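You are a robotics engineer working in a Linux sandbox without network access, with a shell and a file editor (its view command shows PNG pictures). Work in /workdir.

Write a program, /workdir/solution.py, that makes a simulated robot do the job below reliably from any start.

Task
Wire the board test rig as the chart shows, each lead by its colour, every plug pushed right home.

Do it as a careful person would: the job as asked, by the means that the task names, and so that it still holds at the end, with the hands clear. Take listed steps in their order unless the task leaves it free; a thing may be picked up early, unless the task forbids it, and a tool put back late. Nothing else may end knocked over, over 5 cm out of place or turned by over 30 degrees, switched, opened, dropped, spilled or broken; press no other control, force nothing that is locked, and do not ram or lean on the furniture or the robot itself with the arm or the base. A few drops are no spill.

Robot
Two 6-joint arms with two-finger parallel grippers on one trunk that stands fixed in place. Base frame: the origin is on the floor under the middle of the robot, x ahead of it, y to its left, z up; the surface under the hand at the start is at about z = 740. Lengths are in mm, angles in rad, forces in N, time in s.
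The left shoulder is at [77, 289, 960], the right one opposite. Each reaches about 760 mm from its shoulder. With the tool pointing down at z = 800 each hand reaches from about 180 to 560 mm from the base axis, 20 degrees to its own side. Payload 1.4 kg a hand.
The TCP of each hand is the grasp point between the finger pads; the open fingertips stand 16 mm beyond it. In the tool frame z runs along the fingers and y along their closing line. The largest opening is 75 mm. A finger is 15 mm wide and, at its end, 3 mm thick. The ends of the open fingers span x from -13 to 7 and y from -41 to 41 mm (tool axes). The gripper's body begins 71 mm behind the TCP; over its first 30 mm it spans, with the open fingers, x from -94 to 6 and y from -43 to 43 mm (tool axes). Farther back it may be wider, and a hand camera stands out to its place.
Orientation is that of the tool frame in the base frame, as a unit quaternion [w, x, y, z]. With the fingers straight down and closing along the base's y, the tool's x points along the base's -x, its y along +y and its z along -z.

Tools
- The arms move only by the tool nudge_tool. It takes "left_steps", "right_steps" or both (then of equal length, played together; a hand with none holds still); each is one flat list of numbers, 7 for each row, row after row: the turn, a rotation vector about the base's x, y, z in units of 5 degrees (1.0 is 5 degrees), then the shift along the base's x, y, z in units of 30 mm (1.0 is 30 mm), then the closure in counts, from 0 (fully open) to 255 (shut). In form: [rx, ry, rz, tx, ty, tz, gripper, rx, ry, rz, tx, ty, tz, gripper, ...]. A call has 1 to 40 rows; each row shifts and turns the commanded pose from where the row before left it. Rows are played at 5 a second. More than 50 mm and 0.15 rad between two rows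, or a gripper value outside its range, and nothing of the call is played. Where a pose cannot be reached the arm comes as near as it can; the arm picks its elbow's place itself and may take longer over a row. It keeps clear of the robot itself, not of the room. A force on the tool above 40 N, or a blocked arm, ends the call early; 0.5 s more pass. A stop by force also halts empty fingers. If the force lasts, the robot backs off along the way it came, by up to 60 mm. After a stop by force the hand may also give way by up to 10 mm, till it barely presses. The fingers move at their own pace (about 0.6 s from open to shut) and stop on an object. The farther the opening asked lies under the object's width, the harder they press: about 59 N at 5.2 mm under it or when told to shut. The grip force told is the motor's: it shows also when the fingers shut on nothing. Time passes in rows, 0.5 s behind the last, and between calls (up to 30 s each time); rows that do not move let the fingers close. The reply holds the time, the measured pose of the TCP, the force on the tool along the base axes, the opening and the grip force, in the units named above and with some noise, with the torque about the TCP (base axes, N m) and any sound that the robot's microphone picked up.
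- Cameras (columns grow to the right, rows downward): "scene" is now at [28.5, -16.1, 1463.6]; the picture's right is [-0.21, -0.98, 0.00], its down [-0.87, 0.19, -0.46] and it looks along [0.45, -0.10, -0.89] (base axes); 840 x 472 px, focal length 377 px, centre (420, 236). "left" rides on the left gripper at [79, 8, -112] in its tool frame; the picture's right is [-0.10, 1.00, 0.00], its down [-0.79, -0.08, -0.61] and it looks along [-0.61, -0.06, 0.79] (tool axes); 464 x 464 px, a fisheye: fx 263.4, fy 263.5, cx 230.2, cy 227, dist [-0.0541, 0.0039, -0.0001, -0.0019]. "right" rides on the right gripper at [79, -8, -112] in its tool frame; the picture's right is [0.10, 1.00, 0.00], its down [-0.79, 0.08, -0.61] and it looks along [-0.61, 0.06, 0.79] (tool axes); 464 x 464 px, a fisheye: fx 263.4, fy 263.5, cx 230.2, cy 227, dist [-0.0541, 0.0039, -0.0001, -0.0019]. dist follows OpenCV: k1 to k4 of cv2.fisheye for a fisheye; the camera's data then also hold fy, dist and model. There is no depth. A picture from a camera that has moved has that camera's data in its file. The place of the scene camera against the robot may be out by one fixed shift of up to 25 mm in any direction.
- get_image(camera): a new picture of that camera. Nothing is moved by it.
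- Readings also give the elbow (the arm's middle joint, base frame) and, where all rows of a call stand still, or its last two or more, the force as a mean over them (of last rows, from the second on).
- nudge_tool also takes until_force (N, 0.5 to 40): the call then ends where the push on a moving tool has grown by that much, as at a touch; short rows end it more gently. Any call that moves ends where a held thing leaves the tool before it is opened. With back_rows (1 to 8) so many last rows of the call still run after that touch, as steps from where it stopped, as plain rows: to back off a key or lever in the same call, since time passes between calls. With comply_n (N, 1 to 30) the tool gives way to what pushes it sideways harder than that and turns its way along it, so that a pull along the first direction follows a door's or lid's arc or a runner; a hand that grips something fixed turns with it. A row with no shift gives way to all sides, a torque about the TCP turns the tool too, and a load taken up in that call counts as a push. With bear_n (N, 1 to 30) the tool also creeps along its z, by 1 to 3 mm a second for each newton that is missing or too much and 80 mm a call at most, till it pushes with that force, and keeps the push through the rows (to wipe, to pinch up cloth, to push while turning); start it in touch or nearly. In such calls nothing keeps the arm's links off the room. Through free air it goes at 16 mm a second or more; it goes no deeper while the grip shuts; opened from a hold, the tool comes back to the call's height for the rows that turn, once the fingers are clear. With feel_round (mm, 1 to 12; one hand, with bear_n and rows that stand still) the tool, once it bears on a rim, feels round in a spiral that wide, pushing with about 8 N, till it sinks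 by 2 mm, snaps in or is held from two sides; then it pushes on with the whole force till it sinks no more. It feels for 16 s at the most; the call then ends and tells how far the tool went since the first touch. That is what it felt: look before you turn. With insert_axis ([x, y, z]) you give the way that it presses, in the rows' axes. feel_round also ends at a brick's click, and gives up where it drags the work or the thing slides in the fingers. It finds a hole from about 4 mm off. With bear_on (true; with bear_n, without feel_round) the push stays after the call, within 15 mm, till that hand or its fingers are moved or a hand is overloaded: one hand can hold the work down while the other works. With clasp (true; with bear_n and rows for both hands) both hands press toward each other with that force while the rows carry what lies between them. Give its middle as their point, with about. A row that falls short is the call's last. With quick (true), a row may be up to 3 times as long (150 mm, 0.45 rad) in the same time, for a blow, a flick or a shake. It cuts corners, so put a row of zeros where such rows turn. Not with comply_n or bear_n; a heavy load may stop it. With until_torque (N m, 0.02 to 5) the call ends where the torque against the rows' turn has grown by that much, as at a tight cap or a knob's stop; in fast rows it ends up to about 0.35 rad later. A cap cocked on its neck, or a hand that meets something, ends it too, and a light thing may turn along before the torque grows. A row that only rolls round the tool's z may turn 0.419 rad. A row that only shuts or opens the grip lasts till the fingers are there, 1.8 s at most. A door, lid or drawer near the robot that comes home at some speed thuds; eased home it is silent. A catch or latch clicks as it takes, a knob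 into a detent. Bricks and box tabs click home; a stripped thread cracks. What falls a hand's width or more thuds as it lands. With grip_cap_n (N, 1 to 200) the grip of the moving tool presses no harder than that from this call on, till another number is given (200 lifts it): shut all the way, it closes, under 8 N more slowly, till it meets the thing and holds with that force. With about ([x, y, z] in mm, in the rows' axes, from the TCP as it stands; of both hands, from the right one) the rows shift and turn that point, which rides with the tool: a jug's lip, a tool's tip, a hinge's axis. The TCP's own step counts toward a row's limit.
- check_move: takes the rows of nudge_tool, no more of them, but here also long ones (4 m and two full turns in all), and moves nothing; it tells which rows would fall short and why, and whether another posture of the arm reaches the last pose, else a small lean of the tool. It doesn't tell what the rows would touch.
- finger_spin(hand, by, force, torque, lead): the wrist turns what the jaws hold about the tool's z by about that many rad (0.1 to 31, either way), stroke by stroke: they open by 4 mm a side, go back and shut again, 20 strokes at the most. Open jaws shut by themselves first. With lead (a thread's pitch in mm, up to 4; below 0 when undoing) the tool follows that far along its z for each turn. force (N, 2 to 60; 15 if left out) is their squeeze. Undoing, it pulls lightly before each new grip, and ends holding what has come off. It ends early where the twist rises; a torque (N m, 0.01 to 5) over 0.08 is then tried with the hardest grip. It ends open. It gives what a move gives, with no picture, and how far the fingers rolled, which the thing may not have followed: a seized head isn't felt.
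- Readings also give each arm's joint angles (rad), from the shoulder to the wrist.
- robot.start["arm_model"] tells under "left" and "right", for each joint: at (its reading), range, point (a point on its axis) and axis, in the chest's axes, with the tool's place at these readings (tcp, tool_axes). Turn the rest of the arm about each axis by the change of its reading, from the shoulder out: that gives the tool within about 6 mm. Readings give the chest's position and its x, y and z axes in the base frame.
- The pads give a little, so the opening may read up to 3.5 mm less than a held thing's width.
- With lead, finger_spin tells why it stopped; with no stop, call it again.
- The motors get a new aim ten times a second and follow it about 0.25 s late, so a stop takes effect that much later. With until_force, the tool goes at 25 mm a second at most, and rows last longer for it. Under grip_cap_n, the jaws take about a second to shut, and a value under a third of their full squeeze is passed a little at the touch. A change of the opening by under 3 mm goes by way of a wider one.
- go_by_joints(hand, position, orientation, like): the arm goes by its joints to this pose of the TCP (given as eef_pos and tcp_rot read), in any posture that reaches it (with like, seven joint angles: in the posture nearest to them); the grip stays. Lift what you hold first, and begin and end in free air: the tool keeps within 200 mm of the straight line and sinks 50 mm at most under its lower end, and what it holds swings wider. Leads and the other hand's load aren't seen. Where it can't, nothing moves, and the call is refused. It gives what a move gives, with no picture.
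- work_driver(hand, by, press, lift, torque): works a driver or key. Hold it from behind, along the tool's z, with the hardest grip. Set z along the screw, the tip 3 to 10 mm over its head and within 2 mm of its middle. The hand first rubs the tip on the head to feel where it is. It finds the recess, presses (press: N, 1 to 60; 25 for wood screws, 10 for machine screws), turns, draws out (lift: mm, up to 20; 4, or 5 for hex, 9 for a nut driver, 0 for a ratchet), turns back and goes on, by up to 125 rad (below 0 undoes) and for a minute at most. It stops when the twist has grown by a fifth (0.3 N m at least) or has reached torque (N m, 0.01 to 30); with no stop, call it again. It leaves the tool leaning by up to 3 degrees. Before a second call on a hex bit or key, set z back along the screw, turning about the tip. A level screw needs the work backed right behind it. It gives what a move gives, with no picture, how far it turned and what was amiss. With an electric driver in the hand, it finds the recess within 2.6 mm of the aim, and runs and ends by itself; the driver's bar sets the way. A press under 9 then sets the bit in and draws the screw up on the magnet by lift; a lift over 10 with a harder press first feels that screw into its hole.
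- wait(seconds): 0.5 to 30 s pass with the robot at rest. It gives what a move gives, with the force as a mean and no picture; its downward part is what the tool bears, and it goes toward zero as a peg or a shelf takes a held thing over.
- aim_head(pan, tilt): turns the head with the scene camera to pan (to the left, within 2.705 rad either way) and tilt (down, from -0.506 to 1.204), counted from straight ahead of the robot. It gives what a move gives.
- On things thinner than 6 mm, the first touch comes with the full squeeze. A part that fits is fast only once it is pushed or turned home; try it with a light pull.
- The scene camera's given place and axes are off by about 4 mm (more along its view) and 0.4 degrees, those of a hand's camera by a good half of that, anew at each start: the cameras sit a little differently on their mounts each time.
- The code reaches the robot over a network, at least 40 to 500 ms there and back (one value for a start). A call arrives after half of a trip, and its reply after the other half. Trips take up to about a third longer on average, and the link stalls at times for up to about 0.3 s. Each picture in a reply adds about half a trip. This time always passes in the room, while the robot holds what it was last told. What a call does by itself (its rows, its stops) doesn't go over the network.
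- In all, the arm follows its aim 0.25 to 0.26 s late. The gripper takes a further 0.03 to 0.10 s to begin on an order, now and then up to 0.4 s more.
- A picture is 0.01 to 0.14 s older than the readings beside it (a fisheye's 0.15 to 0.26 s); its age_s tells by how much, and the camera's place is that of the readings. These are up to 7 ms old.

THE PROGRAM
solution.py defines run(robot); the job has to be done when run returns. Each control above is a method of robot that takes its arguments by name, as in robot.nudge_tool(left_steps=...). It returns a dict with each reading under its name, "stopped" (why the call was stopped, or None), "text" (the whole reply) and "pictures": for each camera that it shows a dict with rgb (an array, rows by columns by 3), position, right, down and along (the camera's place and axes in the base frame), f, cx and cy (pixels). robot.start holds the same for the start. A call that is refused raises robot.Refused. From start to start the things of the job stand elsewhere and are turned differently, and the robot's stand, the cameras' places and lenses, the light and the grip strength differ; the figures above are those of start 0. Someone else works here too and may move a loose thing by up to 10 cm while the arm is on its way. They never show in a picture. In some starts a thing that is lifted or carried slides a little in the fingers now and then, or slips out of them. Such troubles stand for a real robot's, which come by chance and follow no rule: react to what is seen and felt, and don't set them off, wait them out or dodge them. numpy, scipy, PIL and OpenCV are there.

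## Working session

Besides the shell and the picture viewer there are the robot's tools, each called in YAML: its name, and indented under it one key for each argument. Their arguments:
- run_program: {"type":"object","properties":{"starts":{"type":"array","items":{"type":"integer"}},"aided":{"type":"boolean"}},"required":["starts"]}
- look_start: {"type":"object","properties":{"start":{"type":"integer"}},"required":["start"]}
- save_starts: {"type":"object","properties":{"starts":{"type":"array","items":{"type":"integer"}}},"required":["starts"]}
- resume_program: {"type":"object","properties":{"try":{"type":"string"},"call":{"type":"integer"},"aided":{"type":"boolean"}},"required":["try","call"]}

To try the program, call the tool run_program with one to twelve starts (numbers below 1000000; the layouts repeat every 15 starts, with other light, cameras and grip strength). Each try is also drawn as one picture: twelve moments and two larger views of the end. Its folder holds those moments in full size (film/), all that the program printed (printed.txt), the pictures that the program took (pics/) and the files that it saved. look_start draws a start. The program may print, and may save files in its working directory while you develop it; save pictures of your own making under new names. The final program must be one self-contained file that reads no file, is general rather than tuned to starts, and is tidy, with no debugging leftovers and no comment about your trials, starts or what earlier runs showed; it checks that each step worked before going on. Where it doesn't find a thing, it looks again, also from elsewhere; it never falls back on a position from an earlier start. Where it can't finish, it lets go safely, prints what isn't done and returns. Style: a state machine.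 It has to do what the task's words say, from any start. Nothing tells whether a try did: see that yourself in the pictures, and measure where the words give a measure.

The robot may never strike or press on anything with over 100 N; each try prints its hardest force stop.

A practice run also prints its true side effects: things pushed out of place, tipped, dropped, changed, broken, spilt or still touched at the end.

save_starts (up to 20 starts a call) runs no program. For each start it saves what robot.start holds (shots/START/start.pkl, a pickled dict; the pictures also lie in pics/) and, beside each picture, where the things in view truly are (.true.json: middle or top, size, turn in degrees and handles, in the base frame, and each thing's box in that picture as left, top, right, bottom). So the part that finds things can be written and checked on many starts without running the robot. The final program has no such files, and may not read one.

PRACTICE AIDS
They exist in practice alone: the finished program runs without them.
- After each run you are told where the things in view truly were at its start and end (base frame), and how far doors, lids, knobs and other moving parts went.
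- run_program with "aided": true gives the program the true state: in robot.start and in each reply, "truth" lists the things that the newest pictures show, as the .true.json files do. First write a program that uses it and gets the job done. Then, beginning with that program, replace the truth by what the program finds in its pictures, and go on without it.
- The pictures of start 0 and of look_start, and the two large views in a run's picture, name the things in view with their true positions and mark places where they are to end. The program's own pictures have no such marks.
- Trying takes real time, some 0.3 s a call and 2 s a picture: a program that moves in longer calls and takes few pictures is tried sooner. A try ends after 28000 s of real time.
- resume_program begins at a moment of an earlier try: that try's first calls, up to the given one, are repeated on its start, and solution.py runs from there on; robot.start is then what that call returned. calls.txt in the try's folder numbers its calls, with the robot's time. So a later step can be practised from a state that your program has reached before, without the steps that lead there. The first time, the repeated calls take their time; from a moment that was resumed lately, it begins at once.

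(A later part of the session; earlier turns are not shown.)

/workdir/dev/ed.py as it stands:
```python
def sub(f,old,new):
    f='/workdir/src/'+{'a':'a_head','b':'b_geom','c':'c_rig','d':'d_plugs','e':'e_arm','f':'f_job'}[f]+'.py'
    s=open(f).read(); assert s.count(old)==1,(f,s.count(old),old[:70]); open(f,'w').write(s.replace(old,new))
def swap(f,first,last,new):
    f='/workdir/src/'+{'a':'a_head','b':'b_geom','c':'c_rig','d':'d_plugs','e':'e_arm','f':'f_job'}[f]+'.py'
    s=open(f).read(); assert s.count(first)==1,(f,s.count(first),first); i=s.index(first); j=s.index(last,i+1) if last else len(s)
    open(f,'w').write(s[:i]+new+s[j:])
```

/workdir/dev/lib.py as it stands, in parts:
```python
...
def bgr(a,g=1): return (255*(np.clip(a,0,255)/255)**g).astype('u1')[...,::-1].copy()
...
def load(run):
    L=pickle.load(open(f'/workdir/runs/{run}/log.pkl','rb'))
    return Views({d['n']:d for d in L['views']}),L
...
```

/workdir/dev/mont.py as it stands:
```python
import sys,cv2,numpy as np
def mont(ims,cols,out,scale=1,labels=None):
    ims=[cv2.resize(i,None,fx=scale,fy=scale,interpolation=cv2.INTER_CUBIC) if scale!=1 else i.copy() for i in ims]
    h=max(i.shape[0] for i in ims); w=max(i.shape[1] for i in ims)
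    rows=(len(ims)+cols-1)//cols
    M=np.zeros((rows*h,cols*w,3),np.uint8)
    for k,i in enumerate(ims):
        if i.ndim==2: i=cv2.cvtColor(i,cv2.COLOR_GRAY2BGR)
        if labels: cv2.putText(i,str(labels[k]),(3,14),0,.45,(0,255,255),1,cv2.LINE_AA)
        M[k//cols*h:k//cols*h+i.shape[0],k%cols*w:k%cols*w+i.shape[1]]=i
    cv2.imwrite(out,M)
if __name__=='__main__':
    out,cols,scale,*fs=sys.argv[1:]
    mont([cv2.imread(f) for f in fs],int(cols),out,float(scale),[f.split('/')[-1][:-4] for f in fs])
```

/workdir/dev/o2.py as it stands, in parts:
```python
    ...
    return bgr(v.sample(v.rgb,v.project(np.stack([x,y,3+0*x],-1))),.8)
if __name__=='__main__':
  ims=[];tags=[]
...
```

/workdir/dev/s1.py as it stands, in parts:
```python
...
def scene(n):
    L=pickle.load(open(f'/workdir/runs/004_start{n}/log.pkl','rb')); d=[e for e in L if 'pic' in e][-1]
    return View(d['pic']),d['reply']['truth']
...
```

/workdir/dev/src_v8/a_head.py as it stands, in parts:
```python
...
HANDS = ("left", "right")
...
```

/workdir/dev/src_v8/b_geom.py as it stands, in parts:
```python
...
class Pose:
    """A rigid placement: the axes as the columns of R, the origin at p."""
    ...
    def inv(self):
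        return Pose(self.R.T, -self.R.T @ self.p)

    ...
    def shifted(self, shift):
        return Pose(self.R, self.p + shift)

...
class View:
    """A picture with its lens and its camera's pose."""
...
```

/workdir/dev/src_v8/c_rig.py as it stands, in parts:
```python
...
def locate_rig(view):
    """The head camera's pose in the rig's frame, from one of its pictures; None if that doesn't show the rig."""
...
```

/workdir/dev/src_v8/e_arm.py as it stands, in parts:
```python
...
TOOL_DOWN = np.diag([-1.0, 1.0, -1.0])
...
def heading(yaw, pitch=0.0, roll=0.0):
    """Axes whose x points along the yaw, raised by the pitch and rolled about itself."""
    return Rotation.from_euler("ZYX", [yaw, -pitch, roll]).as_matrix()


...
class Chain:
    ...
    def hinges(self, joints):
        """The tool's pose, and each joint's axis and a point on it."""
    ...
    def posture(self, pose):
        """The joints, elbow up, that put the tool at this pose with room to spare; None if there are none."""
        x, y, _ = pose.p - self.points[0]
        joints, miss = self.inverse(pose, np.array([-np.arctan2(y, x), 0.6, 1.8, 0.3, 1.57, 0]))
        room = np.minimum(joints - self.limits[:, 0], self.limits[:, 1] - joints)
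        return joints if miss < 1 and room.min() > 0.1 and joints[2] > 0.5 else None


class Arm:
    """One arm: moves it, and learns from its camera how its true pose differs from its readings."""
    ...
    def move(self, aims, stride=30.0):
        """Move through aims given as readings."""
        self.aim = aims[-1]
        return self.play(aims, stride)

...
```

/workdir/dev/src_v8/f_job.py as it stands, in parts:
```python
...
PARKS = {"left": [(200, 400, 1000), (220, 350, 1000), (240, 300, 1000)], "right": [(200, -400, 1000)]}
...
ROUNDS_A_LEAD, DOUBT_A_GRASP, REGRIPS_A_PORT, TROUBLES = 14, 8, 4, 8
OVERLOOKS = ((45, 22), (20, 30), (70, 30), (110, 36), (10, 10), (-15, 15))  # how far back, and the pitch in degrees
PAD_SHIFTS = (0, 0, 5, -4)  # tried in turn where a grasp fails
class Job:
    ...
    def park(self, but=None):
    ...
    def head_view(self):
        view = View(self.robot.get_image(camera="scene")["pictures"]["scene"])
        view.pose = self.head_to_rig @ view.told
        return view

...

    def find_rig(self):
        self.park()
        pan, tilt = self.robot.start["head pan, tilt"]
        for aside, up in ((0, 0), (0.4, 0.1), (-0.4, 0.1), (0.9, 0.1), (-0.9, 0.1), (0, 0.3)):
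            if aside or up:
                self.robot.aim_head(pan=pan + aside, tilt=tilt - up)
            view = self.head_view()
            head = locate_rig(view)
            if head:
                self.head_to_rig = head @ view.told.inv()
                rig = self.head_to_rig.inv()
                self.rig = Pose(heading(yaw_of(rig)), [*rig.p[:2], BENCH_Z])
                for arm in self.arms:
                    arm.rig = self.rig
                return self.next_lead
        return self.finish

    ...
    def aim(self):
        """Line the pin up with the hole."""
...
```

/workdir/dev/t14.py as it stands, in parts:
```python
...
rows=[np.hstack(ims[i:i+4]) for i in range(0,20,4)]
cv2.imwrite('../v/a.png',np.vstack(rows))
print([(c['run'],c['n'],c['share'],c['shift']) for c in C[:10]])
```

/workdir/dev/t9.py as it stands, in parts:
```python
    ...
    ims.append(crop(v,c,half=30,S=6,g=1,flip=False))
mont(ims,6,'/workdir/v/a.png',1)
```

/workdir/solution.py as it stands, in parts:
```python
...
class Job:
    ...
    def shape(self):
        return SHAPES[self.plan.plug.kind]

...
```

run_program:
  starts: [240,241,242,243,244,245,246,247]

```text
start 240: the program ran to its end; ended at 492 s after 374 calls; force stops 0; side effects: none; picture: runs/039_start240/film.png
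truly, at the start (base frame, mm): red lead middle [344.0, 137.0, 743.0]; red plug middle [414.0, 200.0, 746.0], turned -66.0 degrees; red plug middle [437.0, 149.0, 746.0], turned -66.0 degrees; black lead middle [245.0, 6.0, 742.0]; black plug middle [338.0, 2.0, 746.0], turned -109.0 degrees; black plug middle [319.0, -51.0, 746.0], turned -110.0 degrees; blue lead middle [365.0, -48.0, 743.0]; blue plug middle [448.0, -12.0, 744.0], turned -77.0 degrees; blue plug middle [460.0, -67.0, 744.0], turned -77.0 degrees; yellow lead middle [384.0, -278.0, 743.0]; yellow plug middle [476.0, -255.0, 745.0], turned -93.0 degrees; yellow plug middle [473.0, -311.0, 745.0], turned -93.0 degrees; orange back cover middle [416.0, -500.0, 768.0], turned -90.0 degrees; rugged phone middle [435.0, -500.0, 759.0], turned -90.0 degrees
truly, at the end (base frame, mm): red lead middle [413.0, 212.0, 758.0]; red plug middle [501.0, 250.0, 770.0], turned -90.0 degrees; red plug middle [501.0, 175.0, 771.0], turned -90.0 degrees; black lead middle [425.0, 30.0, 763.0]; black plug middle [501.0, 124.0, 771.0], turned -88.0 degrees; black plug middle [500.0, -62.0, 770.0], turned -91.0 degrees; blue lead middle [416.0, -43.0, 758.0]; blue plug middle [500.0, 7.0, 770.0], turned -90.0 degrees; blue plug middle [499.0, -108.0, 770.0], turned -91.0 degrees; yellow lead middle [414.0, -242.0, 758.0]; yellow plug middle [503.0, -200.0, 770.0], turned -90.0 degrees; yellow plug middle [503.0, -285.0, 770.0], turned -90.0 degrees; orange back cover middle [416.0, -500.0, 768.0], turned -90.0 degrees; rugged phone middle [435.0, -500.0, 759.0], turned -90.0 degrees; burnt port board middle [365.0, -640.0, 756.0], turned -90.0 degrees; board rest middle [365.0, -640.0, 746.0], turned -90.0 degrees
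All leads are plugged in and home.

start 241: the program ran to its end; ended at 413 s after 351 calls; force stops 0; side effects: none; picture: runs/039_start241/film.png
truly, at the start (base frame, mm): red lead middle [295.0, 143.0, 743.0]; red plug middle [389.0, 145.0, 746.0], turned -106.0 degrees; red plug middle [373.0, 91.0, 746.0], turned -106.0 degrees; black lead middle [324.0, -20.0, 743.0]; black plug middle [404.0, 28.0, 746.0], turned -76.0 degrees; black plug middle [418.0, -26.0, 746.0], turned -76.0 degrees; blue lead middle [325.0, -112.0, 742.0]; blue plug middle [417.0, -94.0, 744.0], turned -97.0 degrees; blue plug middle [409.0, -149.0, 744.0], turned -97.0 degrees; yellow lead middle [355.0, -274.0, 743.0]; yellow plug middle [447.0, -248.0, 745.0], turned -91.0 degrees; yellow plug middle [446.0, -304.0, 745.0], turned -91.0 degrees
truly, at the end (base frame, mm): red lead middle [413.0, 164.0, 760.0]; red plug middle [501.0, 200.0, 770.0], turned -90.0 degrees; red plug middle [500.0, 125.0, 771.0], turned -92.0 degrees; black lead middle [425.0, -19.0, 763.0]; black plug middle [500.0, 75.0, 771.0], turned -89.0 degrees; black plug middle [500.0, -112.0, 771.0], turned -91.0 degrees; blue lead middle [415.0, -100.0, 757.0]; blue plug middle [500.0, -43.0, 770.0], turned -89.0 degrees; blue plug middle [499.0, -158.0, 770.0], turned -92.0 degrees; yellow lead middle [414.0, -292.0, 757.0]; yellow plug middle [503.0, -250.0, 770.0], turned -90.0 degrees; yellow plug middle [503.0, -335.0, 770.0], turned -90.0 degrees; orange back cover middle [416.0, -550.0, 768.0], turned -90.0 degrees; rugged phone middle [435.0, -550.0, 759.0], turned -90.0 degrees; burnt port board middle [365.0, -690.0, 756.0], turned -90.0 degrees; board rest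 middle [365.0, -690.0, 746.0], turned -90.0 degrees
All leads are plugged in and home.

start 242: the program ran to its end; ended at 522 s after 397 calls; force stops 0; side effects: none; picture: runs/039_start242/film.png
truly, at the start (base frame, mm): red lead middle [314.0, 102.0, 743.0]; red plug middle [405.0, 121.0, 746.0], turned -96.0 degrees; red plug middle [400.0, 66.0, 746.0], turned -96.0 degrees; black lead middle [314.0, -30.0, 743.0]; black plug middle [392.0, 21.0, 746.0], turned -73.0 degrees; black plug middle [408.0, -32.0, 746.0], turned -73.0 degrees; blue lead middle [379.0, -148.0, 742.0]; blue plug middle [468.0, -120.0, 744.0], turned -90.0 degrees; blue plug middle [466.0, -176.0, 744.0], turned -90.0 degrees; yellow lead middle [317.0, -294.0, 743.0]; yellow plug middle [394.0, -237.0, 745.0], turned -71.0 degrees; yellow plug middle [412.0, -290.0, 745.0], turned -71.0 degrees
truly, at the end (base frame, mm): red lead middle [413.0, 164.0, 760.0]; red plug middle [501.0, 200.0, 771.0], turned -91.0 degrees; red plug middle [501.0, 125.0, 770.0], turned -91.0 degrees; black lead middle [425.0, -20.0, 762.0]; black plug middle [501.0, 74.0, 771.0], turned -88.0 degrees; black plug middle [500.0, -112.0, 771.0], turned -91.0 degrees; blue lead middle [415.0, -100.0, 757.0]; blue plug middle [500.0, -43.0, 770.0], turned -90.0 degrees; blue plug middle [499.0, -158.0, 770.0], turned -91.0 degrees; yellow lead middle [413.0, -292.0, 758.0]; yellow plug middle [503.0, -250.0, 770.0], turned -90.0 degrees; yellow plug middle [503.0, -335.0, 770.0], turned -91.0 degrees; orange back cover middle [416.0, -550.0, 768.0], turned -90.0 degrees; rugged phone middle [435.0, -550.0, 759.0], turned -90.0 degrees; burnt port board middle [365.0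, -690.0, 756.0], turned -90.0 degrees; board rest middle [365.0, -690.0, 746.0], turned -90.0 degrees
All leads are plugged in and home.

start 243: the program ran to its end; ended at 481 s after 373 calls; force stops 0; side effects: none; picture: runs/039_start243/film.png
truly, at the start (base frame, mm): red lead middle [289.0, 172.0, 743.0]; red plug middle [382.0, 205.0, 746.0], turned -82.0 degrees; red plug middle [373.0, 148.0, 746.0], turned -88.0 degrees; black lead middle [317.0, 117.0, 744.0]; black plug middle [403.0, 84.0, 746.0], turned -127.0 degrees; black plug middle [374.0, 43.0, 746.0], turned -127.0 degrees; blue lead middle [285.0, -135.0, 742.0]; blue plug middle [359.0, -90.0, 744.0], turned -81.0 degrees; blue plug middle [382.0, -139.0, 744.0], turned -81.0 degrees; yellow lead middle [271.0, -183.0, 745.0]; yellow plug middle [363.0, -199.0, 746.0], turned -115.0 degrees; yellow plug middle [346.0, -241.0, 745.0], turned -113.0 degrees; orange back cover middle [366.0, -500.0, 768.0], turned -90.0 degrees; rugged phone middle [385.0, -500.0, 759.0], turned -90.0 degrees
truly, at the end (base frame, mm): red lead middle [385.0, 174.0, 758.0]; red plug middle [451.0, 249.0, 770.0], turned -89.0 degrees; red plug middle [451.0, 174.0, 770.0], turned -89.0 degrees; black lead middle [377.0, 39.0, 761.0]; black plug middle [451.0, 125.0, 771.0], turned -90.0 degrees; black plug middle [450.0, -61.0, 770.0], turned -93.0 degrees; blue lead middle [365.0, -51.0, 757.0]; blue plug middle [450.0, 6.0, 770.0], turned -89.0 degrees; blue plug middle [449.0, -108.0, 770.0], turned -91.0 degrees; yellow lead middle [364.0, -242.0, 757.0]; yellow plug middle [453.0, -200.0, 770.0], turned -90.0 degrees; yellow plug middle [453.0, -285.0, 770.0],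 turned -90.0 degrees; orange back cover middle [366.0, -500.0, 768.0], turned -90.0 degrees; rugged phone middle [385.0, -500.0, 759.0], turned -90.0 degrees; burnt port board middle [315.0, -640.0, 756.0], turned -90.0 degrees; board rest middle [315.0, -640.0, 746.0], turned -90.0 degrees
All leads are plugged in and home.

start 244: the program ran to its end; ended at 387 s after 354 calls; force stops 0; side effects: none; picture: runs/039_start244/film.png
truly, at the start (base frame, mm): red lead middle [238.0, 123.0, 743.0]; red plug middle [332.0, 126.0, 746.0], turned -106.0 degrees; red plug middle [317.0, 72.0, 746.0], turned -106.0 degrees; black lead middle [313.0, 18.0, 743.0]; black plug middle [401.0, 48.0, 746.0], turned -88.0 degrees; black plug middle [403.0, -8.0, 746.0], turned -88.0 degrees; blue lead middle [250.0, -99.0, 742.0]; blue plug middle [342.0, -81.0, 744.0], turned -97.0 degrees; blue plug middle [334.0, -136.0, 744.0], turned -97.0 degrees; yellow lead middle [305.0, -170.0, 743.0]; yellow plug middle [400.0, -166.0, 745.0], turned -105.0 degrees; yellow plug middle [386.0, -220.0, 745.0], turned -105.0 degrees; orange back cover middle [366.0, -550.0, 768.0], turned -90.0 degrees; rugged phone middle [385.0, -550.0, 759.0], turned -90.0 degrees
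truly, at the end (base frame, mm): red lead middle [363.0, 163.0, 759.0]; red plug middle [451.0, 200.0, 770.0], turned -90.0 degrees; red plug middle [451.0, 125.0, 771.0], turned -91.0 degrees; black lead middle [375.0, -19.0, 763.0]; black plug middle [451.0, 75.0, 771.0], turned -89.0 degrees; black plug middle [450.0, -112.0, 770.0], turned -90.0 degrees; blue lead middle [365.0, -99.0, 758.0]; blue plug middle [450.0, -43.0, 770.0], turned -90.0 degrees; blue plug middle [449.0, -158.0, 770.0], turned -92.0 degrees; yellow lead middle [364.0, -292.0, 757.0]; yellow plug middle [453.0, -250.0, 770.0], turned -90.0 degrees; yellow plug middle [453.0, -335.0, 770.0], turned -90.0 degrees; orange back cover middle [366.0, -550.0, 768.0], turned -90.0 degrees; rugged phone middle [385.0, -550.0, 759.0], turned -90.0 degrees; burnt port board middle [315.0, -690.0, 756.0], turned -90.0 degrees; board rest middle [315.0, -690.0, 746.0], turned -90.0 degrees
All leads are plugged in and home.

start 245: the program ran to its end; ended at 422 s after 355 calls; force stops 0; side effects: none; picture: runs/039_start245/film.png
truly, at the start (base frame, mm): red lead middle [307.0, 138.0, 743.0]; red plug middle [399.0, 155.0, 746.0], turned -97.0 degrees; red plug middle [392.0, 100.0, 746.0], turned -97.0 degrees; black lead middle [310.0, 36.0, 743.0]; black plug middle [403.0, 41.0, 746.0], turned -104.0 degrees; black plug middle [389.0, -14.0, 746.0], turned -104.0 degrees; blue lead middle [315.0, -69.0, 742.0]; blue plug middle [405.0, -92.0, 744.0], turned -122.0 degrees; blue plug middle [375.0, -139.0, 744.0], turned -122.0 degrees; yellow lead middle [360.0, -222.0, 743.0]; yellow plug middle [450.0, -189.0, 745.0], turned -87.0 degrees; yellow plug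 middle [453.0, -245.0, 745.0], turned -87.0 degrees; orange back cover middle [416.0, -550.0, 768.0], turned -90.0 degrees; rugged phone middle [435.0, -550.0, 759.0], turned -90.0 degrees
truly, at the end (base frame, mm): red lead middle [413.0, 163.0, 757.0]; red plug middle [501.0, 200.0, 770.0], turned -91.0 degrees; red plug middle [501.0, 125.0, 770.0], turned -90.0 degrees; black lead middle [426.0, -19.0, 762.0]; black plug middle [501.0, 75.0, 771.0], turned -90.0 degrees; black plug middle [500.0, -112.0, 771.0], turned -90.0 degrees; blue lead middle [415.0, -99.0, 757.0]; blue plug middle [500.0, -43.0, 770.0], turned -90.0 degrees; blue plug middle [499.0, -157.0, 770.0], turned -92.0 degrees; yellow lead middle [413.0, -293.0, 758.0]; yellow plug middle [503.0, -250.0, 770.0], turned -90.0 degrees; yellow plug middle [503.0, -335.0, 770.0], turned -90.0 degrees; orange back cover middle [416.0, -550.0, 768.0], turned -90.0 degrees; rugged phone middle [435.0, -550.0, 759.0], turned -90.0 degrees; burnt port board middle [365.0, -690.0, 756.0], turned -90.0 degrees; board rest middle [365.0, -690.0, 746.0], turned -90.0 degrees
All leads are plugged in and home.

start 246: the program ran to its end; ended at 479 s after 353 calls; force stops 0; side effects: none; picture: runs/039_start246/film.png
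truly, at the start (base frame, mm): red lead middle [284.0, 252.0, 743.0]; red plug middle [375.0, 228.0, 746.0], turned -122.0 degrees; red plug middle [345.0, 181.0, 746.0], turned -122.0 degrees; black lead middle [313.0, 108.0, 743.0]; black plug middle [405.0, 127.0, 746.0], turned -96.0 degrees; black plug middle [399.0, 71.0, 746.0], turned -96.0 degrees; blue lead middle [373.0, 35.0, 742.0]; blue plug middle [463.0, 59.0, 744.0], turned -92.0 degrees; blue plug middle [460.0, 3.0, 744.0], turned -92.0 degrees; yellow lead middle [340.0, -71.0, 743.0]; yellow plug middle [436.0, -67.0, 745.0], turned -105.0 degrees; yellow plug middle [421.0, -121.0, 745.0], turned -105.0 degrees; orange back cover middle [416.0, -450.0, 768.0], turned -90.0 degrees; rugged phone middle [435.0, -450.0, 759.0], turned -90.0 degrees
truly, at the end (base frame, mm): red lead middle [413.0, 263.0, 758.0]; red plug middle [501.0, 300.0, 770.0], turned -90.0 degrees; red plug middle [501.0, 225.0, 770.0], turned -91.0 degrees; black lead middle [425.0, 81.0, 763.0]; black plug middle [501.0, 175.0, 771.0], turned -89.0 degrees; black plug middle [500.0, -12.0, 771.0], turned -91.0 degrees; blue lead middle [415.0, 0.0, 757.0]; blue plug middle [500.0, 57.0, 770.0], turned -90.0 degrees; blue plug middle [499.0, -58.0, 770.0], turned -92.0 degrees; yellow lead middle [413.0, -193.0, 758.0]; yellow plug middle [503.0, -150.0, 770.0], turned -89.0 degrees; yellow plug middle [503.0, -235.0, 770.0], turned -90.0 degrees; orange back cover middle [416.0, -450.0, 768.0], turned -90.0 degrees; burnt port board middle [365.0, -590.0, 756.0], turned -90.0 degrees; rugged phone middle [435.0, -450.0, 759.0], turned -90.0 degrees; board rest middle [365.0, -590.0, 746.0], turned -90.0 degrees
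All leads are plugged in and home.

start 247: the program ran to its end; ended at 550 s after 519 calls; force stops 0; side effects: none; picture: runs/039_start247/film.png
truly, at the start (base frame, mm): red lead middle [275.0, 345.0, 743.0]; red plug middle [297.0, 436.0, 746.0], turned -31.0 degrees; red plug middle [345.0, 407.0, 746.0], turned -31.0 degrees; black lead middle [290.0, 204.0, 743.0]; black plug middle [328.0, 290.0, 746.0], turned -41.0 degrees; black plug middle [370.0, 253.0, 746.0], turned -41.0 degrees; blue lead middle [429.0, 136.0, 742.0]; blue plug middle [450.0, 227.0, 744.0], turned -30.0 degrees; blue plug middle [498.0, 198.0, 744.0], turned -30.0 degrees; yellow lead middle [599.0, 30.0, 743.0]; yellow plug middle [623.0, 122.0, 745.0], turned -32.0 degrees; yellow plug middle [670.0, 93.0, 745.0], turned -32.0 degrees; orange back cover middle [754.0, -95.0, 768.0], turned -45.0 degrees; burnt port board middle [817.0, -230.0, 756.0], turned -45.0 degrees; board rest middle [817.0, -230.0, 746.0], turned -45.0 degrees
truly, at the end (base frame, mm): red lead middle [247.0, 407.0, 759.0]; red plug middle [283.0, 495.0, 770.0], turned -45.0 degrees; red plug middle [336.0, 442.0, 770.0], turned -45.0 degrees; black lead middle [384.0, 288.0, 763.0]; black plug middle [371.0, 407.0, 771.0], turned -45.0 degrees; black plug middle [503.0, 275.0, 771.0], turned -47.0 degrees; blue lead middle [435.0, 223.0, 757.0]; blue plug middle [455.0, 323.0, 770.0], turned -44.0 degrees; blue plug middle [535.0, 242.0, 770.0], turned -46.0 degrees; yellow lead middle [569.0, 86.0, 758.0]; yellow plug middle [603.0, 179.0, 770.0], turned -45.0 degrees; yellow plug middle [663.0, 119.0, 770.0], turned -46.0 degrees
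All leads are plugged in and home.
```

```bash
cd /workdir; md5sum solution.py dev/final_v8.txt
```

```text
ee36b9a2476d594a059cbd4b24f76c58  solution.py
ee36b9a2476d594a059cbd4b24f76c58  dev/final_v8.txt
```

run_program:
  starts: [248,249,250,251,252,253,254]

```text
start 248: the program ran to its end; ended at 487 s after 364 calls; force stops 0; side effects: none; picture: runs/040_start248/film.png
truly, at the start (base frame, mm): red lead middle [259.0, 142.0, 743.0]; red plug middle [335.0, 198.0, 746.0], turned -71.0 degrees; red plug middle [352.0, 145.0, 746.0], turned -71.0 degrees; black lead middle [223.0, 27.0, 743.0]; black plug middle [310.0, 56.0, 746.0], turned -90.0 degrees; black plug middle [315.0, -7.0, 746.0], turned -95.0 degrees; blue lead middle [335.0, -18.0, 742.0]; blue plug middle [422.0, 15.0, 744.0], turned -88.0 degrees; blue plug middle [425.0, -41.0, 744.0], turned -87.0 degrees; yellow lead middle [305.0, -229.0, 743.0]; yellow plug middle [392.0, -190.0, 745.0], turned -83.0 degrees; yellow plug middle [399.0, -246.0, 745.0], turned -83.0 degrees; orange back cover middle [366.0, -500.0, 768.0], turned -90.0 degrees; rugged phone middle [385.0, -500.0, 759.0], turned -90.0 degrees
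truly, at the end (base frame, mm): red lead middle [363.0, 213.0, 759.0]; red plug middle [451.0, 250.0, 770.0], turned -90.0 degrees; red plug middle [451.0, 175.0, 771.0], turned -91.0 degrees; black lead middle [375.0, 30.0, 763.0]; black plug middle [451.0, 124.0, 771.0], turned -88.0 degrees; black plug middle [450.0, -62.0, 770.0], turned -90.0 degrees; blue lead middle [365.0, -50.0, 757.0]; blue plug middle [450.0, 7.0, 770.0], turned -89.0 degrees; blue plug middle [449.0, -108.0, 770.0], turned -91.0 degrees; yellow lead middle [364.0, -242.0, 758.0]; yellow plug middle [453.0, -200.0, 770.0], turned -90.0 degrees; yellow plug middle [453.0, -285.0, 770.0], turned -90.0 degrees; orange back cover middle [366.0, -500.0, 768.0], turned -90.0 degrees; rugged phone middle [385.0, -500.0, 759.0], turned -90.0 degrees; burnt port board middle [315.0, -640.0, 756.0], turned -90.0 degrees; board rest middle [315.0, -640.0, 746.0], turned -90.0 degrees
All leads are plugged in and home.

start 249: the program ran to its end; ended at 410 s after 343 calls; force stops 0; side effects: none; picture: runs/040_start249/film.png
truly, at the start (base frame, mm): red lead middle [388.0, 78.0, 743.0]; red plug middle [449.0, 142.0, 746.0], turned -53.0 degrees; red plug middle [483.0, 97.0, 746.0], turned -53.0 degrees; black lead middle [288.0, 22.0, 743.0]; black plug middle [381.0, 32.0, 746.0], turned -101.0 degrees; black plug middle [371.0, -23.0, 746.0], turned -100.0 degrees; blue lead middle [363.0, -129.0, 742.0]; blue plug middle [439.0, -75.0, 744.0], turned -72.0 degrees; blue plug middle [455.0, -128.0, 744.0], turned -72.0 degrees; yellow lead middle [310.0, -269.0, 743.0]; yellow plug middle [402.0, -242.0, 745.0], turned -91.0 degrees; yellow plug middle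 [401.0, -298.0, 745.0], turned -91.0 degrees; orange back cover middle [416.0, -550.0, 768.0], turned -90.0 degrees; rugged phone middle [435.0, -550.0, 759.0], turned -90.0 degrees
truly, at the end (base frame, mm): red lead middle [414.0, 175.0, 759.0]; red plug middle [501.0, 200.0, 770.0], turned -91.0 degrees; red plug middle [501.0, 125.0, 770.0], turned -91.0 degrees; black lead middle [425.0, -20.0, 763.0]; black plug middle [501.0, 74.0, 771.0], turned -88.0 degrees; black plug middle [500.0, -112.0, 771.0], turned -90.0 degrees; blue lead middle [415.0, -100.0, 757.0]; blue plug middle [500.0, -43.0, 770.0], turned -90.0 degrees; blue plug middle [499.0, -158.0, 770.0], turned -91.0 degrees; yellow lead middle [414.0, -292.0, 758.0]; yellow plug middle [503.0, -250.0, 770.0], turned -90.0 degrees; yellow plug middle [503.0, -335.0, 770.0], turned -90.0 degrees; orange back cover middle [416.0, -550.0, 768.0], turned -90.0 degrees; rugged phone middle [435.0, -550.0, 759.0], turned -90.0 degrees; burnt port board middle [365.0, -690.0, 756.0], turned -90.0 degrees; board rest middle [365.0, -690.0, 746.0], turned -90.0 degrees
All leads are plugged in and home.

start 250: the program ran to its end; ended at 473 s after 374 calls; force stops 0; side effects: none; picture: runs/040_start250/film.png
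truly, at the start (base frame, mm): red lead middle [242.0, 183.0, 742.0]; red plug middle [332.0, 210.0, 746.0], turned -91.0 degrees; red plug middle [331.0, 154.0, 746.0], turned -91.0 degrees; black lead middle [370.0, 118.0, 743.0]; black plug middle [467.0, 121.0, 746.0], turned -114.0 degrees; black plug middle [445.0, 70.0, 746.0], turned -114.0 degrees; blue lead middle [333.0, 5.0, 742.0]; blue plug middle [424.0, 26.0, 744.0], turned -95.0 degrees; blue plug middle [418.0, -30.0, 744.0], turned -95.0 degrees; yellow lead middle [365.0, -136.0, 743.0]; yellow plug middle [436.0, -72.0, 745.0], turned -65.0 degrees; yellow plug middle [460.0, -122.0, 745.0], turned -65.0 degrees; orange back cover middle [416.0, -450.0, 768.0], turned -90.0 degrees; rugged phone middle [435.0, -450.0, 759.0], turned -90.0 degrees
truly, at the end (base frame, mm): red lead middle [413.0, 262.0, 760.0]; red plug middle [501.0, 300.0, 770.0], turned -90.0 degrees; red plug middle [500.0, 225.0, 771.0], turned -91.0 degrees; black lead middle [425.0, 79.0, 762.0]; black plug middle [500.0, 175.0, 771.0], turned -89.0 degrees; black plug middle [500.0, -11.0, 771.0], turned -92.0 degrees; blue lead middle [415.0, -1.0, 756.0]; blue plug middle [500.0, 57.0, 770.0], turned -90.0 degrees; blue plug middle [499.0, -58.0, 770.0], turned -90.0 degrees; yellow lead middle [414.0, -192.0, 757.0]; yellow plug middle [503.0, -150.0, 770.0], turned -90.0 degrees; yellow plug middle [503.0, -235.0, 770.0], turned -90.0 degrees; orange back cover middle [416.0, -450.0, 768.0], turned -90.0 degrees; burnt port board middle [365.0, -590.0, 756.0], turned -90.0 degrees; rugged phone middle [435.0, -450.0, 759.0], turned -90.0 degrees; board rest middle [365.0, -590.0, 746.0], turned -90.0 degrees
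All leads are plugged in and home.

start 251: the program ran to its end; ended at 501 s after 390 calls; force stops 0; side effects: none; picture: runs/040_start251/film.png
truly, at the start (base frame, mm): red lead middle [360.0, 196.0, 743.0]; red plug middle [452.0, 214.0, 746.0], turned -96.0 degrees; red plug middle [446.0, 159.0, 746.0], turned -96.0 degrees; black lead middle [361.0, 86.0, 743.0]; black plug middle [450.0, 115.0, 746.0], turned -89.0 degrees; black plug middle [451.0, 59.0, 746.0], turned -89.0 degrees; blue lead middle [370.0, -8.0, 742.0]; blue plug middle [462.0, 12.0, 744.0], turned -95.0 degrees; blue plug middle [455.0, -44.0, 744.0], turned -95.0 degrees; yellow lead middle [301.0, -110.0, 743.0]; yellow plug middle [383.0, -63.0, 745.0], turned -77.0 degrees; yellow plug middle [396.0, -117.0, 745.0], turned -77.0 degrees; orange back cover middle [416.0, -450.0, 768.0], turned -90.0 degrees; rugged phone middle [435.0, -450.0, 759.0], turned -90.0 degrees
truly, at the end (base frame, mm): red lead middle [413.0, 263.0, 758.0]; red plug middle [501.0, 300.0, 770.0], turned -90.0 degrees; red plug middle [501.0, 225.0, 771.0], turned -91.0 degrees; black lead middle [425.0, 80.0, 761.0]; black plug middle [501.0, 174.0, 770.0], turned -88.0 degrees; black plug middle [500.0, -12.0, 770.0], turned -91.0 degrees; blue lead middle [415.0, -1.0, 757.0]; blue plug middle [500.0, 56.0, 770.0], turned -90.0 degrees; blue plug middle [499.0, -58.0, 770.0], turned -90.0 degrees; yellow lead middle [414.0, -193.0, 758.0]; yellow plug middle [503.0, -150.0, 770.0], turned -89.0 degrees; yellow plug middle [503.0, -235.0, 770.0], turned -90.0 degrees; orange back cover middle [416.0, -450.0, 768.0], turned -90.0 degrees; burnt port board middle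 [365.0, -590.0, 756.0], turned -90.0 degrees; rugged phone middle [435.0, -450.0, 759.0], turned -90.0 degrees; board rest middle [365.0, -590.0, 746.0], turned -90.0 degrees
All leads are plugged in and home.

start 252: the program ran to its end; ended at 556 s after 400 calls; force stops 0; side effects: none; picture: runs/040_start252/film.png
truly, at the start (base frame, mm): red lead middle [342.0, 159.0, 743.0]; red plug middle [435.0, 173.0, 746.0], turned -99.0 degrees; red plug middle [426.0, 118.0, 746.0], turned -99.0 degrees; black lead middle [275.0, 36.0, 743.0]; black plug middle [363.0, 69.0, 746.0], turned -87.0 degrees; black plug middle [365.0, 12.0, 746.0], turned -88.0 degrees; blue lead middle [380.0, 47.0, 742.0]; blue plug middle [472.0, 64.0, 744.0], turned -98.0 degrees; blue plug middle [463.0, 8.0, 744.0], turned -98.0 degrees; yellow lead middle [366.0, -133.0, 743.0]; yellow plug middle [459.0, -114.0, 745.0], turned -95.0 degrees; yellow plug middle [454.0, -169.0, 745.0], turned -95.0 degrees
truly, at the end (base frame, mm): red lead middle [413.0, 213.0, 759.0]; red plug middle [501.0, 250.0, 770.0], turned -90.0 degrees; red plug middle [501.0, 175.0, 771.0], turned -91.0 degrees; black lead middle [426.0, 31.0, 760.0]; black plug middle [501.0, 124.0, 770.0], turned -89.0 degrees; black plug middle [500.0, -62.0, 770.0], turned -90.0 degrees; blue lead middle [415.0, -50.0, 758.0]; blue plug middle [500.0, 6.0, 770.0], turned -89.0 degrees; blue plug middle [499.0, -108.0, 770.0], turned -90.0 degrees; yellow lead middle [414.0, -243.0, 757.0]; yellow plug middle [503.0, -200.0, 770.0], turned -89.0 degrees; yellow plug middle [503.0, -285.0, 770.0], turned -90.0 degrees; orange back cover middle [416.0, -500.0, 768.0], turned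 -90.0 degrees; rugged phone middle [435.0, -500.0, 759.0], turned -90.0 degrees; burnt port board middle [365.0, -640.0, 756.0], turned -90.0 degrees; board rest middle [365.0, -640.0, 746.0], turned -90.0 degrees
All leads are plugged in and home.

start 253: the program ran to its end; ended at 555 s after 362 calls; force stops 0; side effects: none; picture: runs/040_start253/film.png
truly, at the start (base frame, mm): red lead middle [309.0, 114.0, 743.0]; red plug middle [392.0, 157.0, 746.0], turned -80.0 degrees; red plug middle [402.0, 102.0, 746.0], turned -80.0 degrees; black lead middle [295.0, -2.0, 743.0]; black plug middle [385.0, 21.0, 746.0], turned -93.0 degrees; black plug middle [383.0, -35.0, 746.0], turned -93.0 degrees; blue lead middle [368.0, -141.0, 742.0]; blue plug middle [443.0, -84.0, 744.0], turned -70.0 degrees; blue plug middle [460.0, -137.0, 744.0], turned -70.0 degrees; yellow lead middle [323.0, -298.0, 743.0]; yellow plug middle [403.0, -245.0, 745.0], turned -73.0 degrees; yellow plug middle [419.0, -299.0, 745.0], turned -73.0 degrees; orange back cover middle [416.0, -550.0, 768.0], turned -90.0 degrees; rugged phone middle [435.0, -550.0, 759.0], turned -90.0 degrees
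truly, at the end (base frame, mm): red lead middle [413.0, 163.0, 759.0]; red plug middle [501.0, 200.0, 770.0], turned -90.0 degrees; red plug middle [501.0, 125.0, 770.0], turned -91.0 degrees; black lead middle [425.0, -20.0, 763.0]; black plug middle [500.0, 74.0, 771.0], turned -88.0 degrees; black plug middle [500.0, -112.0, 771.0], turned -90.0 degrees; blue lead middle [415.0, -100.0, 758.0]; blue plug middle [500.0, -44.0, 770.0], turned -89.0 degrees; blue plug middle [499.0, -158.0, 770.0], turned -91.0 degrees; yellow lead middle [414.0, -292.0, 756.0]; yellow plug middle [503.0, -250.0, 770.0], turned -90.0 degrees; yellow plug middle [503.0, -335.0, 770.0], turned -90.0 degrees; orange back cover middle [416.0, -550.0, 768.0], turned -90.0 degrees; rugged phone middle [435.0, -550.0, 759.0], turned -90.0 degrees; burnt port board middle [365.0, -690.0, 756.0], turned -90.0 degrees; board rest middle [365.0, -690.0, 746.0], turned -90.0 degrees
All leads are plugged in and home.

start 254: the program ran to its end; ended at 451 s after 355 calls; force stops 0; side effects: none; picture: runs/040_start254/film.png
truly, at the start (base frame, mm): red lead middle [371.0, 209.0, 743.0]; red plug middle [464.0, 220.0, 746.0], turned -101.0 degrees; red plug middle [454.0, 165.0, 746.0], turned -101.0 degrees; black lead middle [291.0, 11.0, 743.0]; black plug middle [364.0, 70.0, 746.0], turned -68.0 degrees; black plug middle [385.0, 18.0, 746.0], turned -68.0 degrees; blue lead middle [369.0, -184.0, 742.0]; blue plug middle [438.0, -122.0, 744.0], turned -68.0 degrees; blue plug middle [462.0, -174.0, 744.0], turned -65.0 degrees; yellow lead middle [311.0, -208.0, 745.0]; yellow plug middle [405.0, -185.0, 746.0], turned -90.0 degrees; yellow plug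 middle [399.0, -237.0, 745.0], turned -89.0 degrees; orange back cover middle [416.0, -500.0, 768.0], turned -90.0 degrees
truly, at the end (base frame, mm): red lead middle [413.0, 213.0, 759.0]; red plug middle [501.0, 250.0, 770.0], turned -90.0 degrees; red plug middle [501.0, 175.0, 771.0], turned -91.0 degrees; black lead middle [425.0, 31.0, 763.0]; black plug middle [501.0, 125.0, 771.0], turned -90.0 degrees; black plug middle [500.0, -62.0, 770.0], turned -91.0 degrees; blue lead middle [415.0, -50.0, 757.0]; blue plug middle [500.0, 7.0, 770.0], turned -89.0 degrees; blue plug middle [499.0, -108.0, 770.0], turned -91.0 degrees; yellow lead middle [414.0, -243.0, 757.0]; yellow plug middle [503.0, -200.0, 770.0], turned -90.0 degrees; yellow plug middle [503.0, -285.0, 770.0], turned -90.0 degrees; orange back cover middle [416.0, -500.0, 768.0], turned -90.0 degrees; rugged phone middle [435.0, -500.0, 759.0], turned -90.0 degrees; burnt port board middle [365.0, -640.0, 756.0], turned -90.0 degrees; board rest middle [365.0, -640.0, 746.0], turned -90.0 degrees
All leads are plugged in and home.
```

```bash
cd /workdir/runs; python3 - <<'E'
import glob,json,cv2,numpy as np,os
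def pattern(d):
    C=[l.split() for l in open(d+'/calls.txt') if l.strip()]
    T={int(c[0]):float(c[1]) for c in C}; N={int(c[0]):c[3] for c in C}
    P=sorted((int(os.path.basename(p).split('_')[0]),p) for p in glob.glob(d+'/pics/*.png'))
    S=[n for n,p in P if 'scene' in p and n>0]
    ends=S[1:]+[max(T)+1]
    return S,[sum(a<n<b and 'scene' not in p for n,p in P) for a,b in zip(ends,ends[1:])],P
for d in sorted(glob.glob('038_start232')+glob.glob('038_start223')+glob.glob('036_start214')+glob.glob('039*')+glob.glob('040*')):
    S,k,P=pattern(d); print(d,'surveys',len(S)-1,'hand pictures per round',k)
ims=[]
for d in sorted(glob.glob('039*')+glob.glob('040*')):
    f=sorted(glob.glob(d+'/film/*'))
    im=cv2.imread(d+'/film.png'); h,w=im.shape[:2]
    last=[x for x in f if x.endswith(('.png','.jpg'))]
    if d.endswith('240'): print(last[-4:])
    im=cv2.imread(last[11]) if len(last)>=12 else im
    h,w=im.shape[:2]
    im=cv2.resize(im[int(.2*h):int(.8*h),int(.2*w):int(.85*w)],(400,208),interpolation=cv2.INTER_AREA)
    cv2.putText(im,d[-3:],(3,16),0,.6,(255,255,255),2); ims.append(im)
cv2.imwrite('/workdir/v/a.png',np.vstack([np.hstack(ims[i:i+3]) for i in range(0,15,3)]))
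E
md5sum 039*/solution.py 040*/solution.py ../solution.py | cut -c1-32 | sort | uniq -c
```

```text
036_start214 surveys 9 hand pictures per round [11, 12, 41, 14, 12, 17, 13, 10, 11]
038_start223 surveys 8 hand pictures per round [13, 13, 12, 12, 19, 12, 13, 13]
038_start232 surveys 8 hand pictures per round [23, 11, 15, 11, 11, 15, 16, 8]
039_start240 surveys 8 hand pictures per round [16, 12, 13, 12, 14, 10, 15, 12]
039_start241 surveys 8 hand pictures per round [13, 13, 13, 10, 10, 12, 14, 12]
039_start242 surveys 9 hand pictures per round [14, 12, 2, 14, 14, 14, 18, 14, 11]
039_start243 surveys 8 hand pictures per round [16, 13, 15, 12, 13, 10, 12, 13]
039_start244 surveys 8 hand pictures per round [14, 10, 16, 11, 14, 12, 12, 9]
039_start245 surveys 8 hand pictures per round [13, 11, 16, 12, 12, 11, 10, 12]
039_start246 surveys 8 hand pictures per round [13, 13, 14, 13, 10, 10, 13, 11]
039_start247 surveys 12 hand pictures per round [0, 0, 0, 0, 22, 11, 12, 21, 12, 13, 17, 11]
040_start248 surveys 8 hand pictures per round [15, 13, 12, 13, 14, 10, 11, 12]
040_start249 surveys 8 hand pictures per round [11, 12, 11, 12, 14, 11, 10, 11]
040_start250 surveys 8 hand pictures per round [11, 10, 14, 10, 19, 13, 16, 10]
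040_start251 surveys 8 hand pictures per round [13, 11, 16, 12, 13, 13, 23, 12]
040_start252 surveys 9 hand pictures per round [13, 12, 12, 12, 14, 13, 5, 15, 15]
040_start253 surveys 8 hand pictures per round [13, 12, 12, 12, 12, 10, 17, 12]
040_start254 surveys 8 hand pictures per round [15, 11, 11, 11, 11, 14, 10, 13]
['039_start240/film/08_276s.png', '039_start240/film/09_325s.png', '039_start240/film/10_426s.png', '039_start240/film/11_492s.png']
     16 ee36b9a2476d594a059cbd4b24f76c58
```

View /workdir/v/a.png

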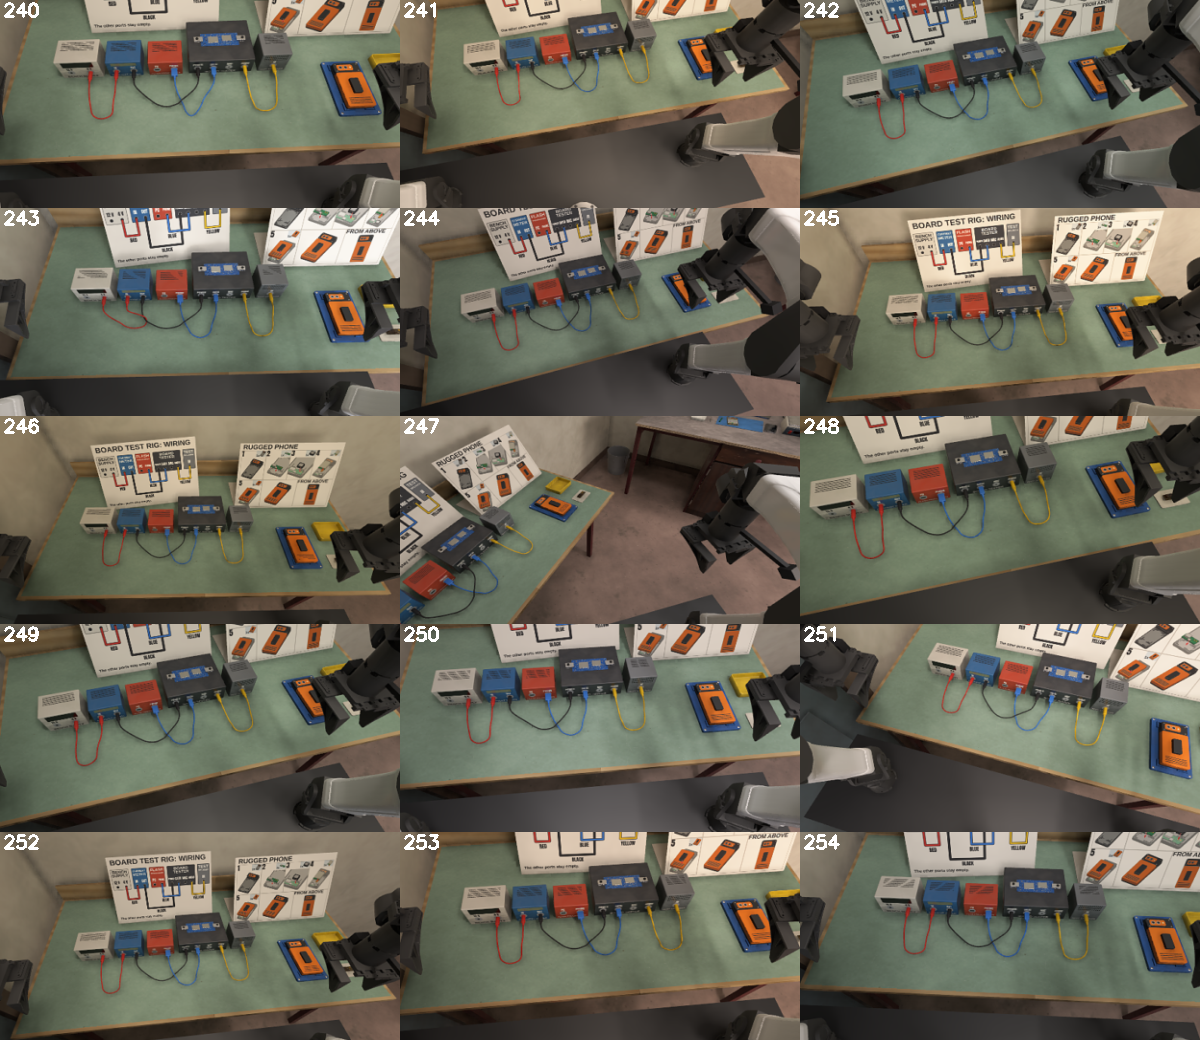

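```bash
cd /workdir/dev; cat > t17.py <<'E'
import lib
from lib import *
import json,os
def pic(p):
    d=json.load(open(p[:-4]+'.json')); d=dict(d); d['rgb']=cv2.imread(p)[...,::-1]; return d
if __name__=='__main__':
    P=sorted(glob.glob('../runs/039_start247/pics/*scene.png'))[1:7]
    print(json.load(open(P[0][:-4]+'.json')).keys())
    ims=[]
    for p in P:
        v=View(pic(p)); log=[]
        lib.dbg=lambda *a,**k: log.append(round(float(a[1]),2))
        r=locate_rig(v); print(os.path.basename(p),r is not None,log, v.told.R[:,2])
        im=cv2.resize(bgr(v.rgb),(560,315),interpolation=cv2.INTER_AREA); cv2.putText(im,os.path.basename(p),(3,16),0,.6,(255,255,255),2); ims.append(im)
    cv2.imwrite('../v/a.png',np.vstack([np.hstack(ims[i:i+2]) for i in range(0,6,2)]))
E
python3 t17.py
```

```text
dict_keys(['position', 'right', 'down', 'along', 'f', 'cx', 'cy', 'age_s'])
003_scene.png False [0.12, 0.14, 0.14, 0.13, 0.16, 0.14, 0.14, 0.12, 0.13, 0.11, 0.15, 0.16, 0.17, 0.11, 0.16, 0.16, 0.14, 0.17, 0.15, 0.15, 0.15, 0.15, 0.15, 0.15, 0.15, 0.15, 0.15] [ 0.47  0.34 -0.81]
005_scene.png False [0.14, 0.14, 0.14, 0.14, 0.14, 0.14, 0.14, 0.14, 0.14, 0.13, 0.14, 0.18, 0.14, 0.18, 0.17, 0.17, 0.18, 0.17, 0.13, 0.13, 0.13, 0.18, 0.13, 0.13, 0.13, 0.15, 0.13] [ 0.34  0.56 -0.75]
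007_scene.png False [0.24, 0.24, 0.24, 0.24, 0.24, 0.31, 0.24, 0.31, 0.25, 0.2, 0.2, 0.2, 0.2, 0.22, 0.2, 0.2, 0.2, 0.21, 0.15, 0.16, 0.15, 0.18, 0.19, 0.2, 0.15, 0.18, 0.2] [ 0.64  0.15 -0.75]
009_scene.png False [] [ 0.03  0.66 -0.75]
011_scene.png True [0.82, 0.82, 0.82, 0.82, 0.82, 0.82, 0.82, 0.82, 0.82] [ 0.63 -0.18 -0.75]
013_scene.png True [0.91] [ 0.63 -0.18 -0.75]
```

View /workdir/v/a.png

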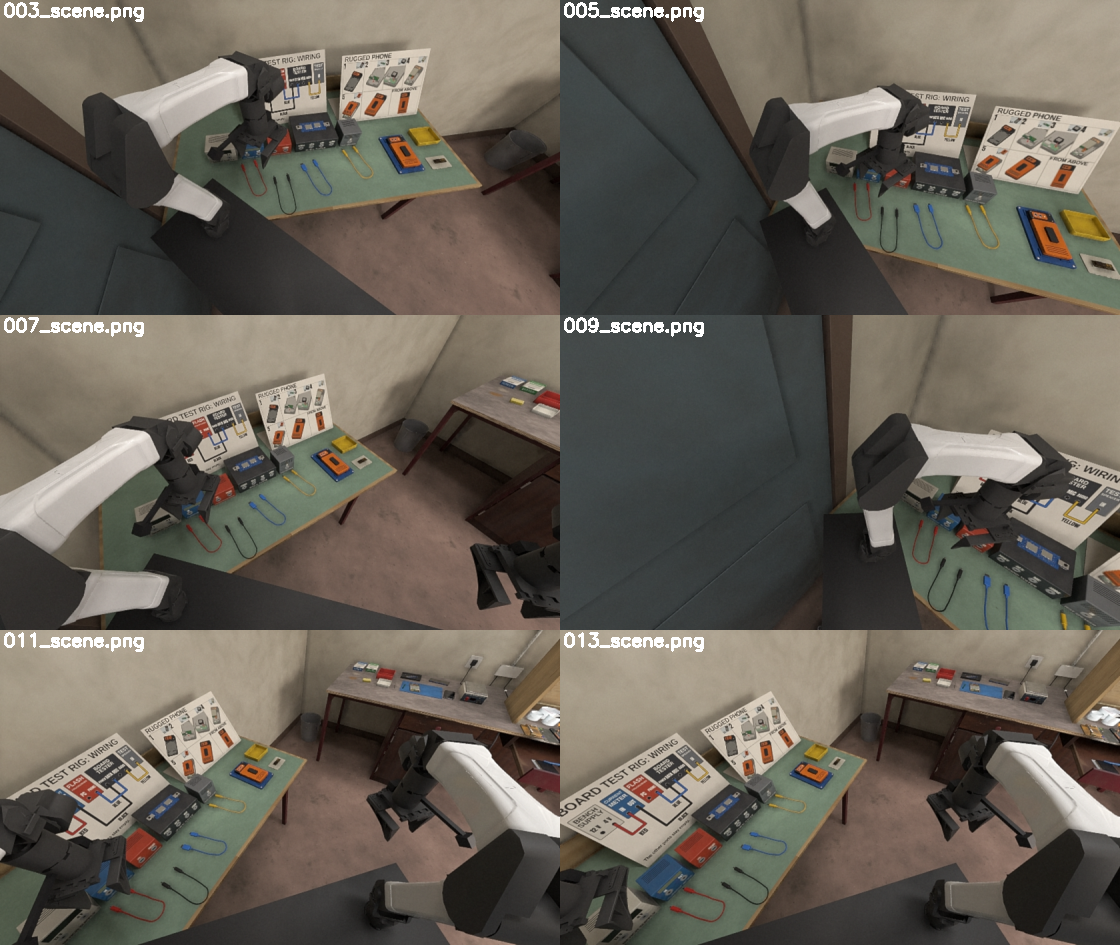

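```bash
cd /workdir/dev; python3 - <<'E'
from ed import *
swap('f','    def find_rig(self):','            view = self.head_view()','''    def find_rig(self):
        """Find the rig from the head.  Where that fails, lift the hands, which may hide it, and then turn the head."""
        self.park()
        pan, tilt = self.robot.start["head pan, tilt"]
        for lift, aside, up in GLANCES:
            for arm in self.arms if lift else ():
                arm.move([arm.aim.shifted(lift * Z)])
            if aside or up:
                self.robot.aim_head(pan=pan + aside, tilt=tilt - up)
''')
sub('f','''OVERLOOKS = (''','''GLANCES = ((0, 0, 0), (100, 0, 0), (0, 0.4, 0.1), (0, -0.4, 0.1), (0, 0.9, 0.1), (0, -0.9, 0.1), (0, 0, 0.3))
OVERLOOKS = (''')
E
python3 - <<'E'
from lib import *
class R: pass
r=R(); r.start=pickle.load(open('../shots/7/start.pkl','rb'))
rig=Pose(heading(np.radians(45)),[465.3,334,740])
for h in HANDS:
    a=Arm(r,h)
    for z in (0,60,80,100,120):
        p=Pose(TOOL_DOWN,np.array(PARKS[h][-1])+[0,0,z]); j=a.chain.posture(p)
        print(h,z,j, None if j is None else rig.inv()(a.chain.hinges(j)[2][2:])[:,1].round())
print(a.chain.limits.T)
import os
ims=[]
for d,k in (('039_start242',2),('040_start252',6)):
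    P=sorted((int(os.path.basename(p).split('_')[0]),p) for p in glob.glob('../runs/'+d+'/pics/*.png'))
    S=[n for n,p in P if 'scene' in p and n>0][1:]
    H=[(n,p) for n,p in P if S[k]<n and 'scene' not in p][:3 if k==2 else 7]
    for n,p in H:
        im=cv2.resize((255*(cv2.imread(p)[::-1,::-1][110:430,72:392]/255)**.7).astype('u1'),(260,260)); cv2.putText(im,f'{d[-3:]} {n}',(3,14),0,.5,(255,255,255),1,cv2.LINE_AA); ims.append(im)
cv2.imwrite('../v/a.png',np.vstack([np.hstack(ims[i:i+5]) for i in (0,5)]))
E
```

```text
left 0 [-0.   -0.18  1.91  1.41  1.57 -0.  ] [282. 104.  76. 104.]
left 60 None None
left 80 None None
left 100 None None
left 120 None None
right 0 [-0.5  -0.24  1.95  1.42  1.57 -0.5 ] [-122. -363. -400. -362.]
right 60 None None
right 80 None None
right 100 None None
right 120 None None
[[-2.58 -1.54  0.03 -1.54  0.03 -2.06]
 [ 3.02  2.06  3.05  1.54  3.11  2.06]]
```

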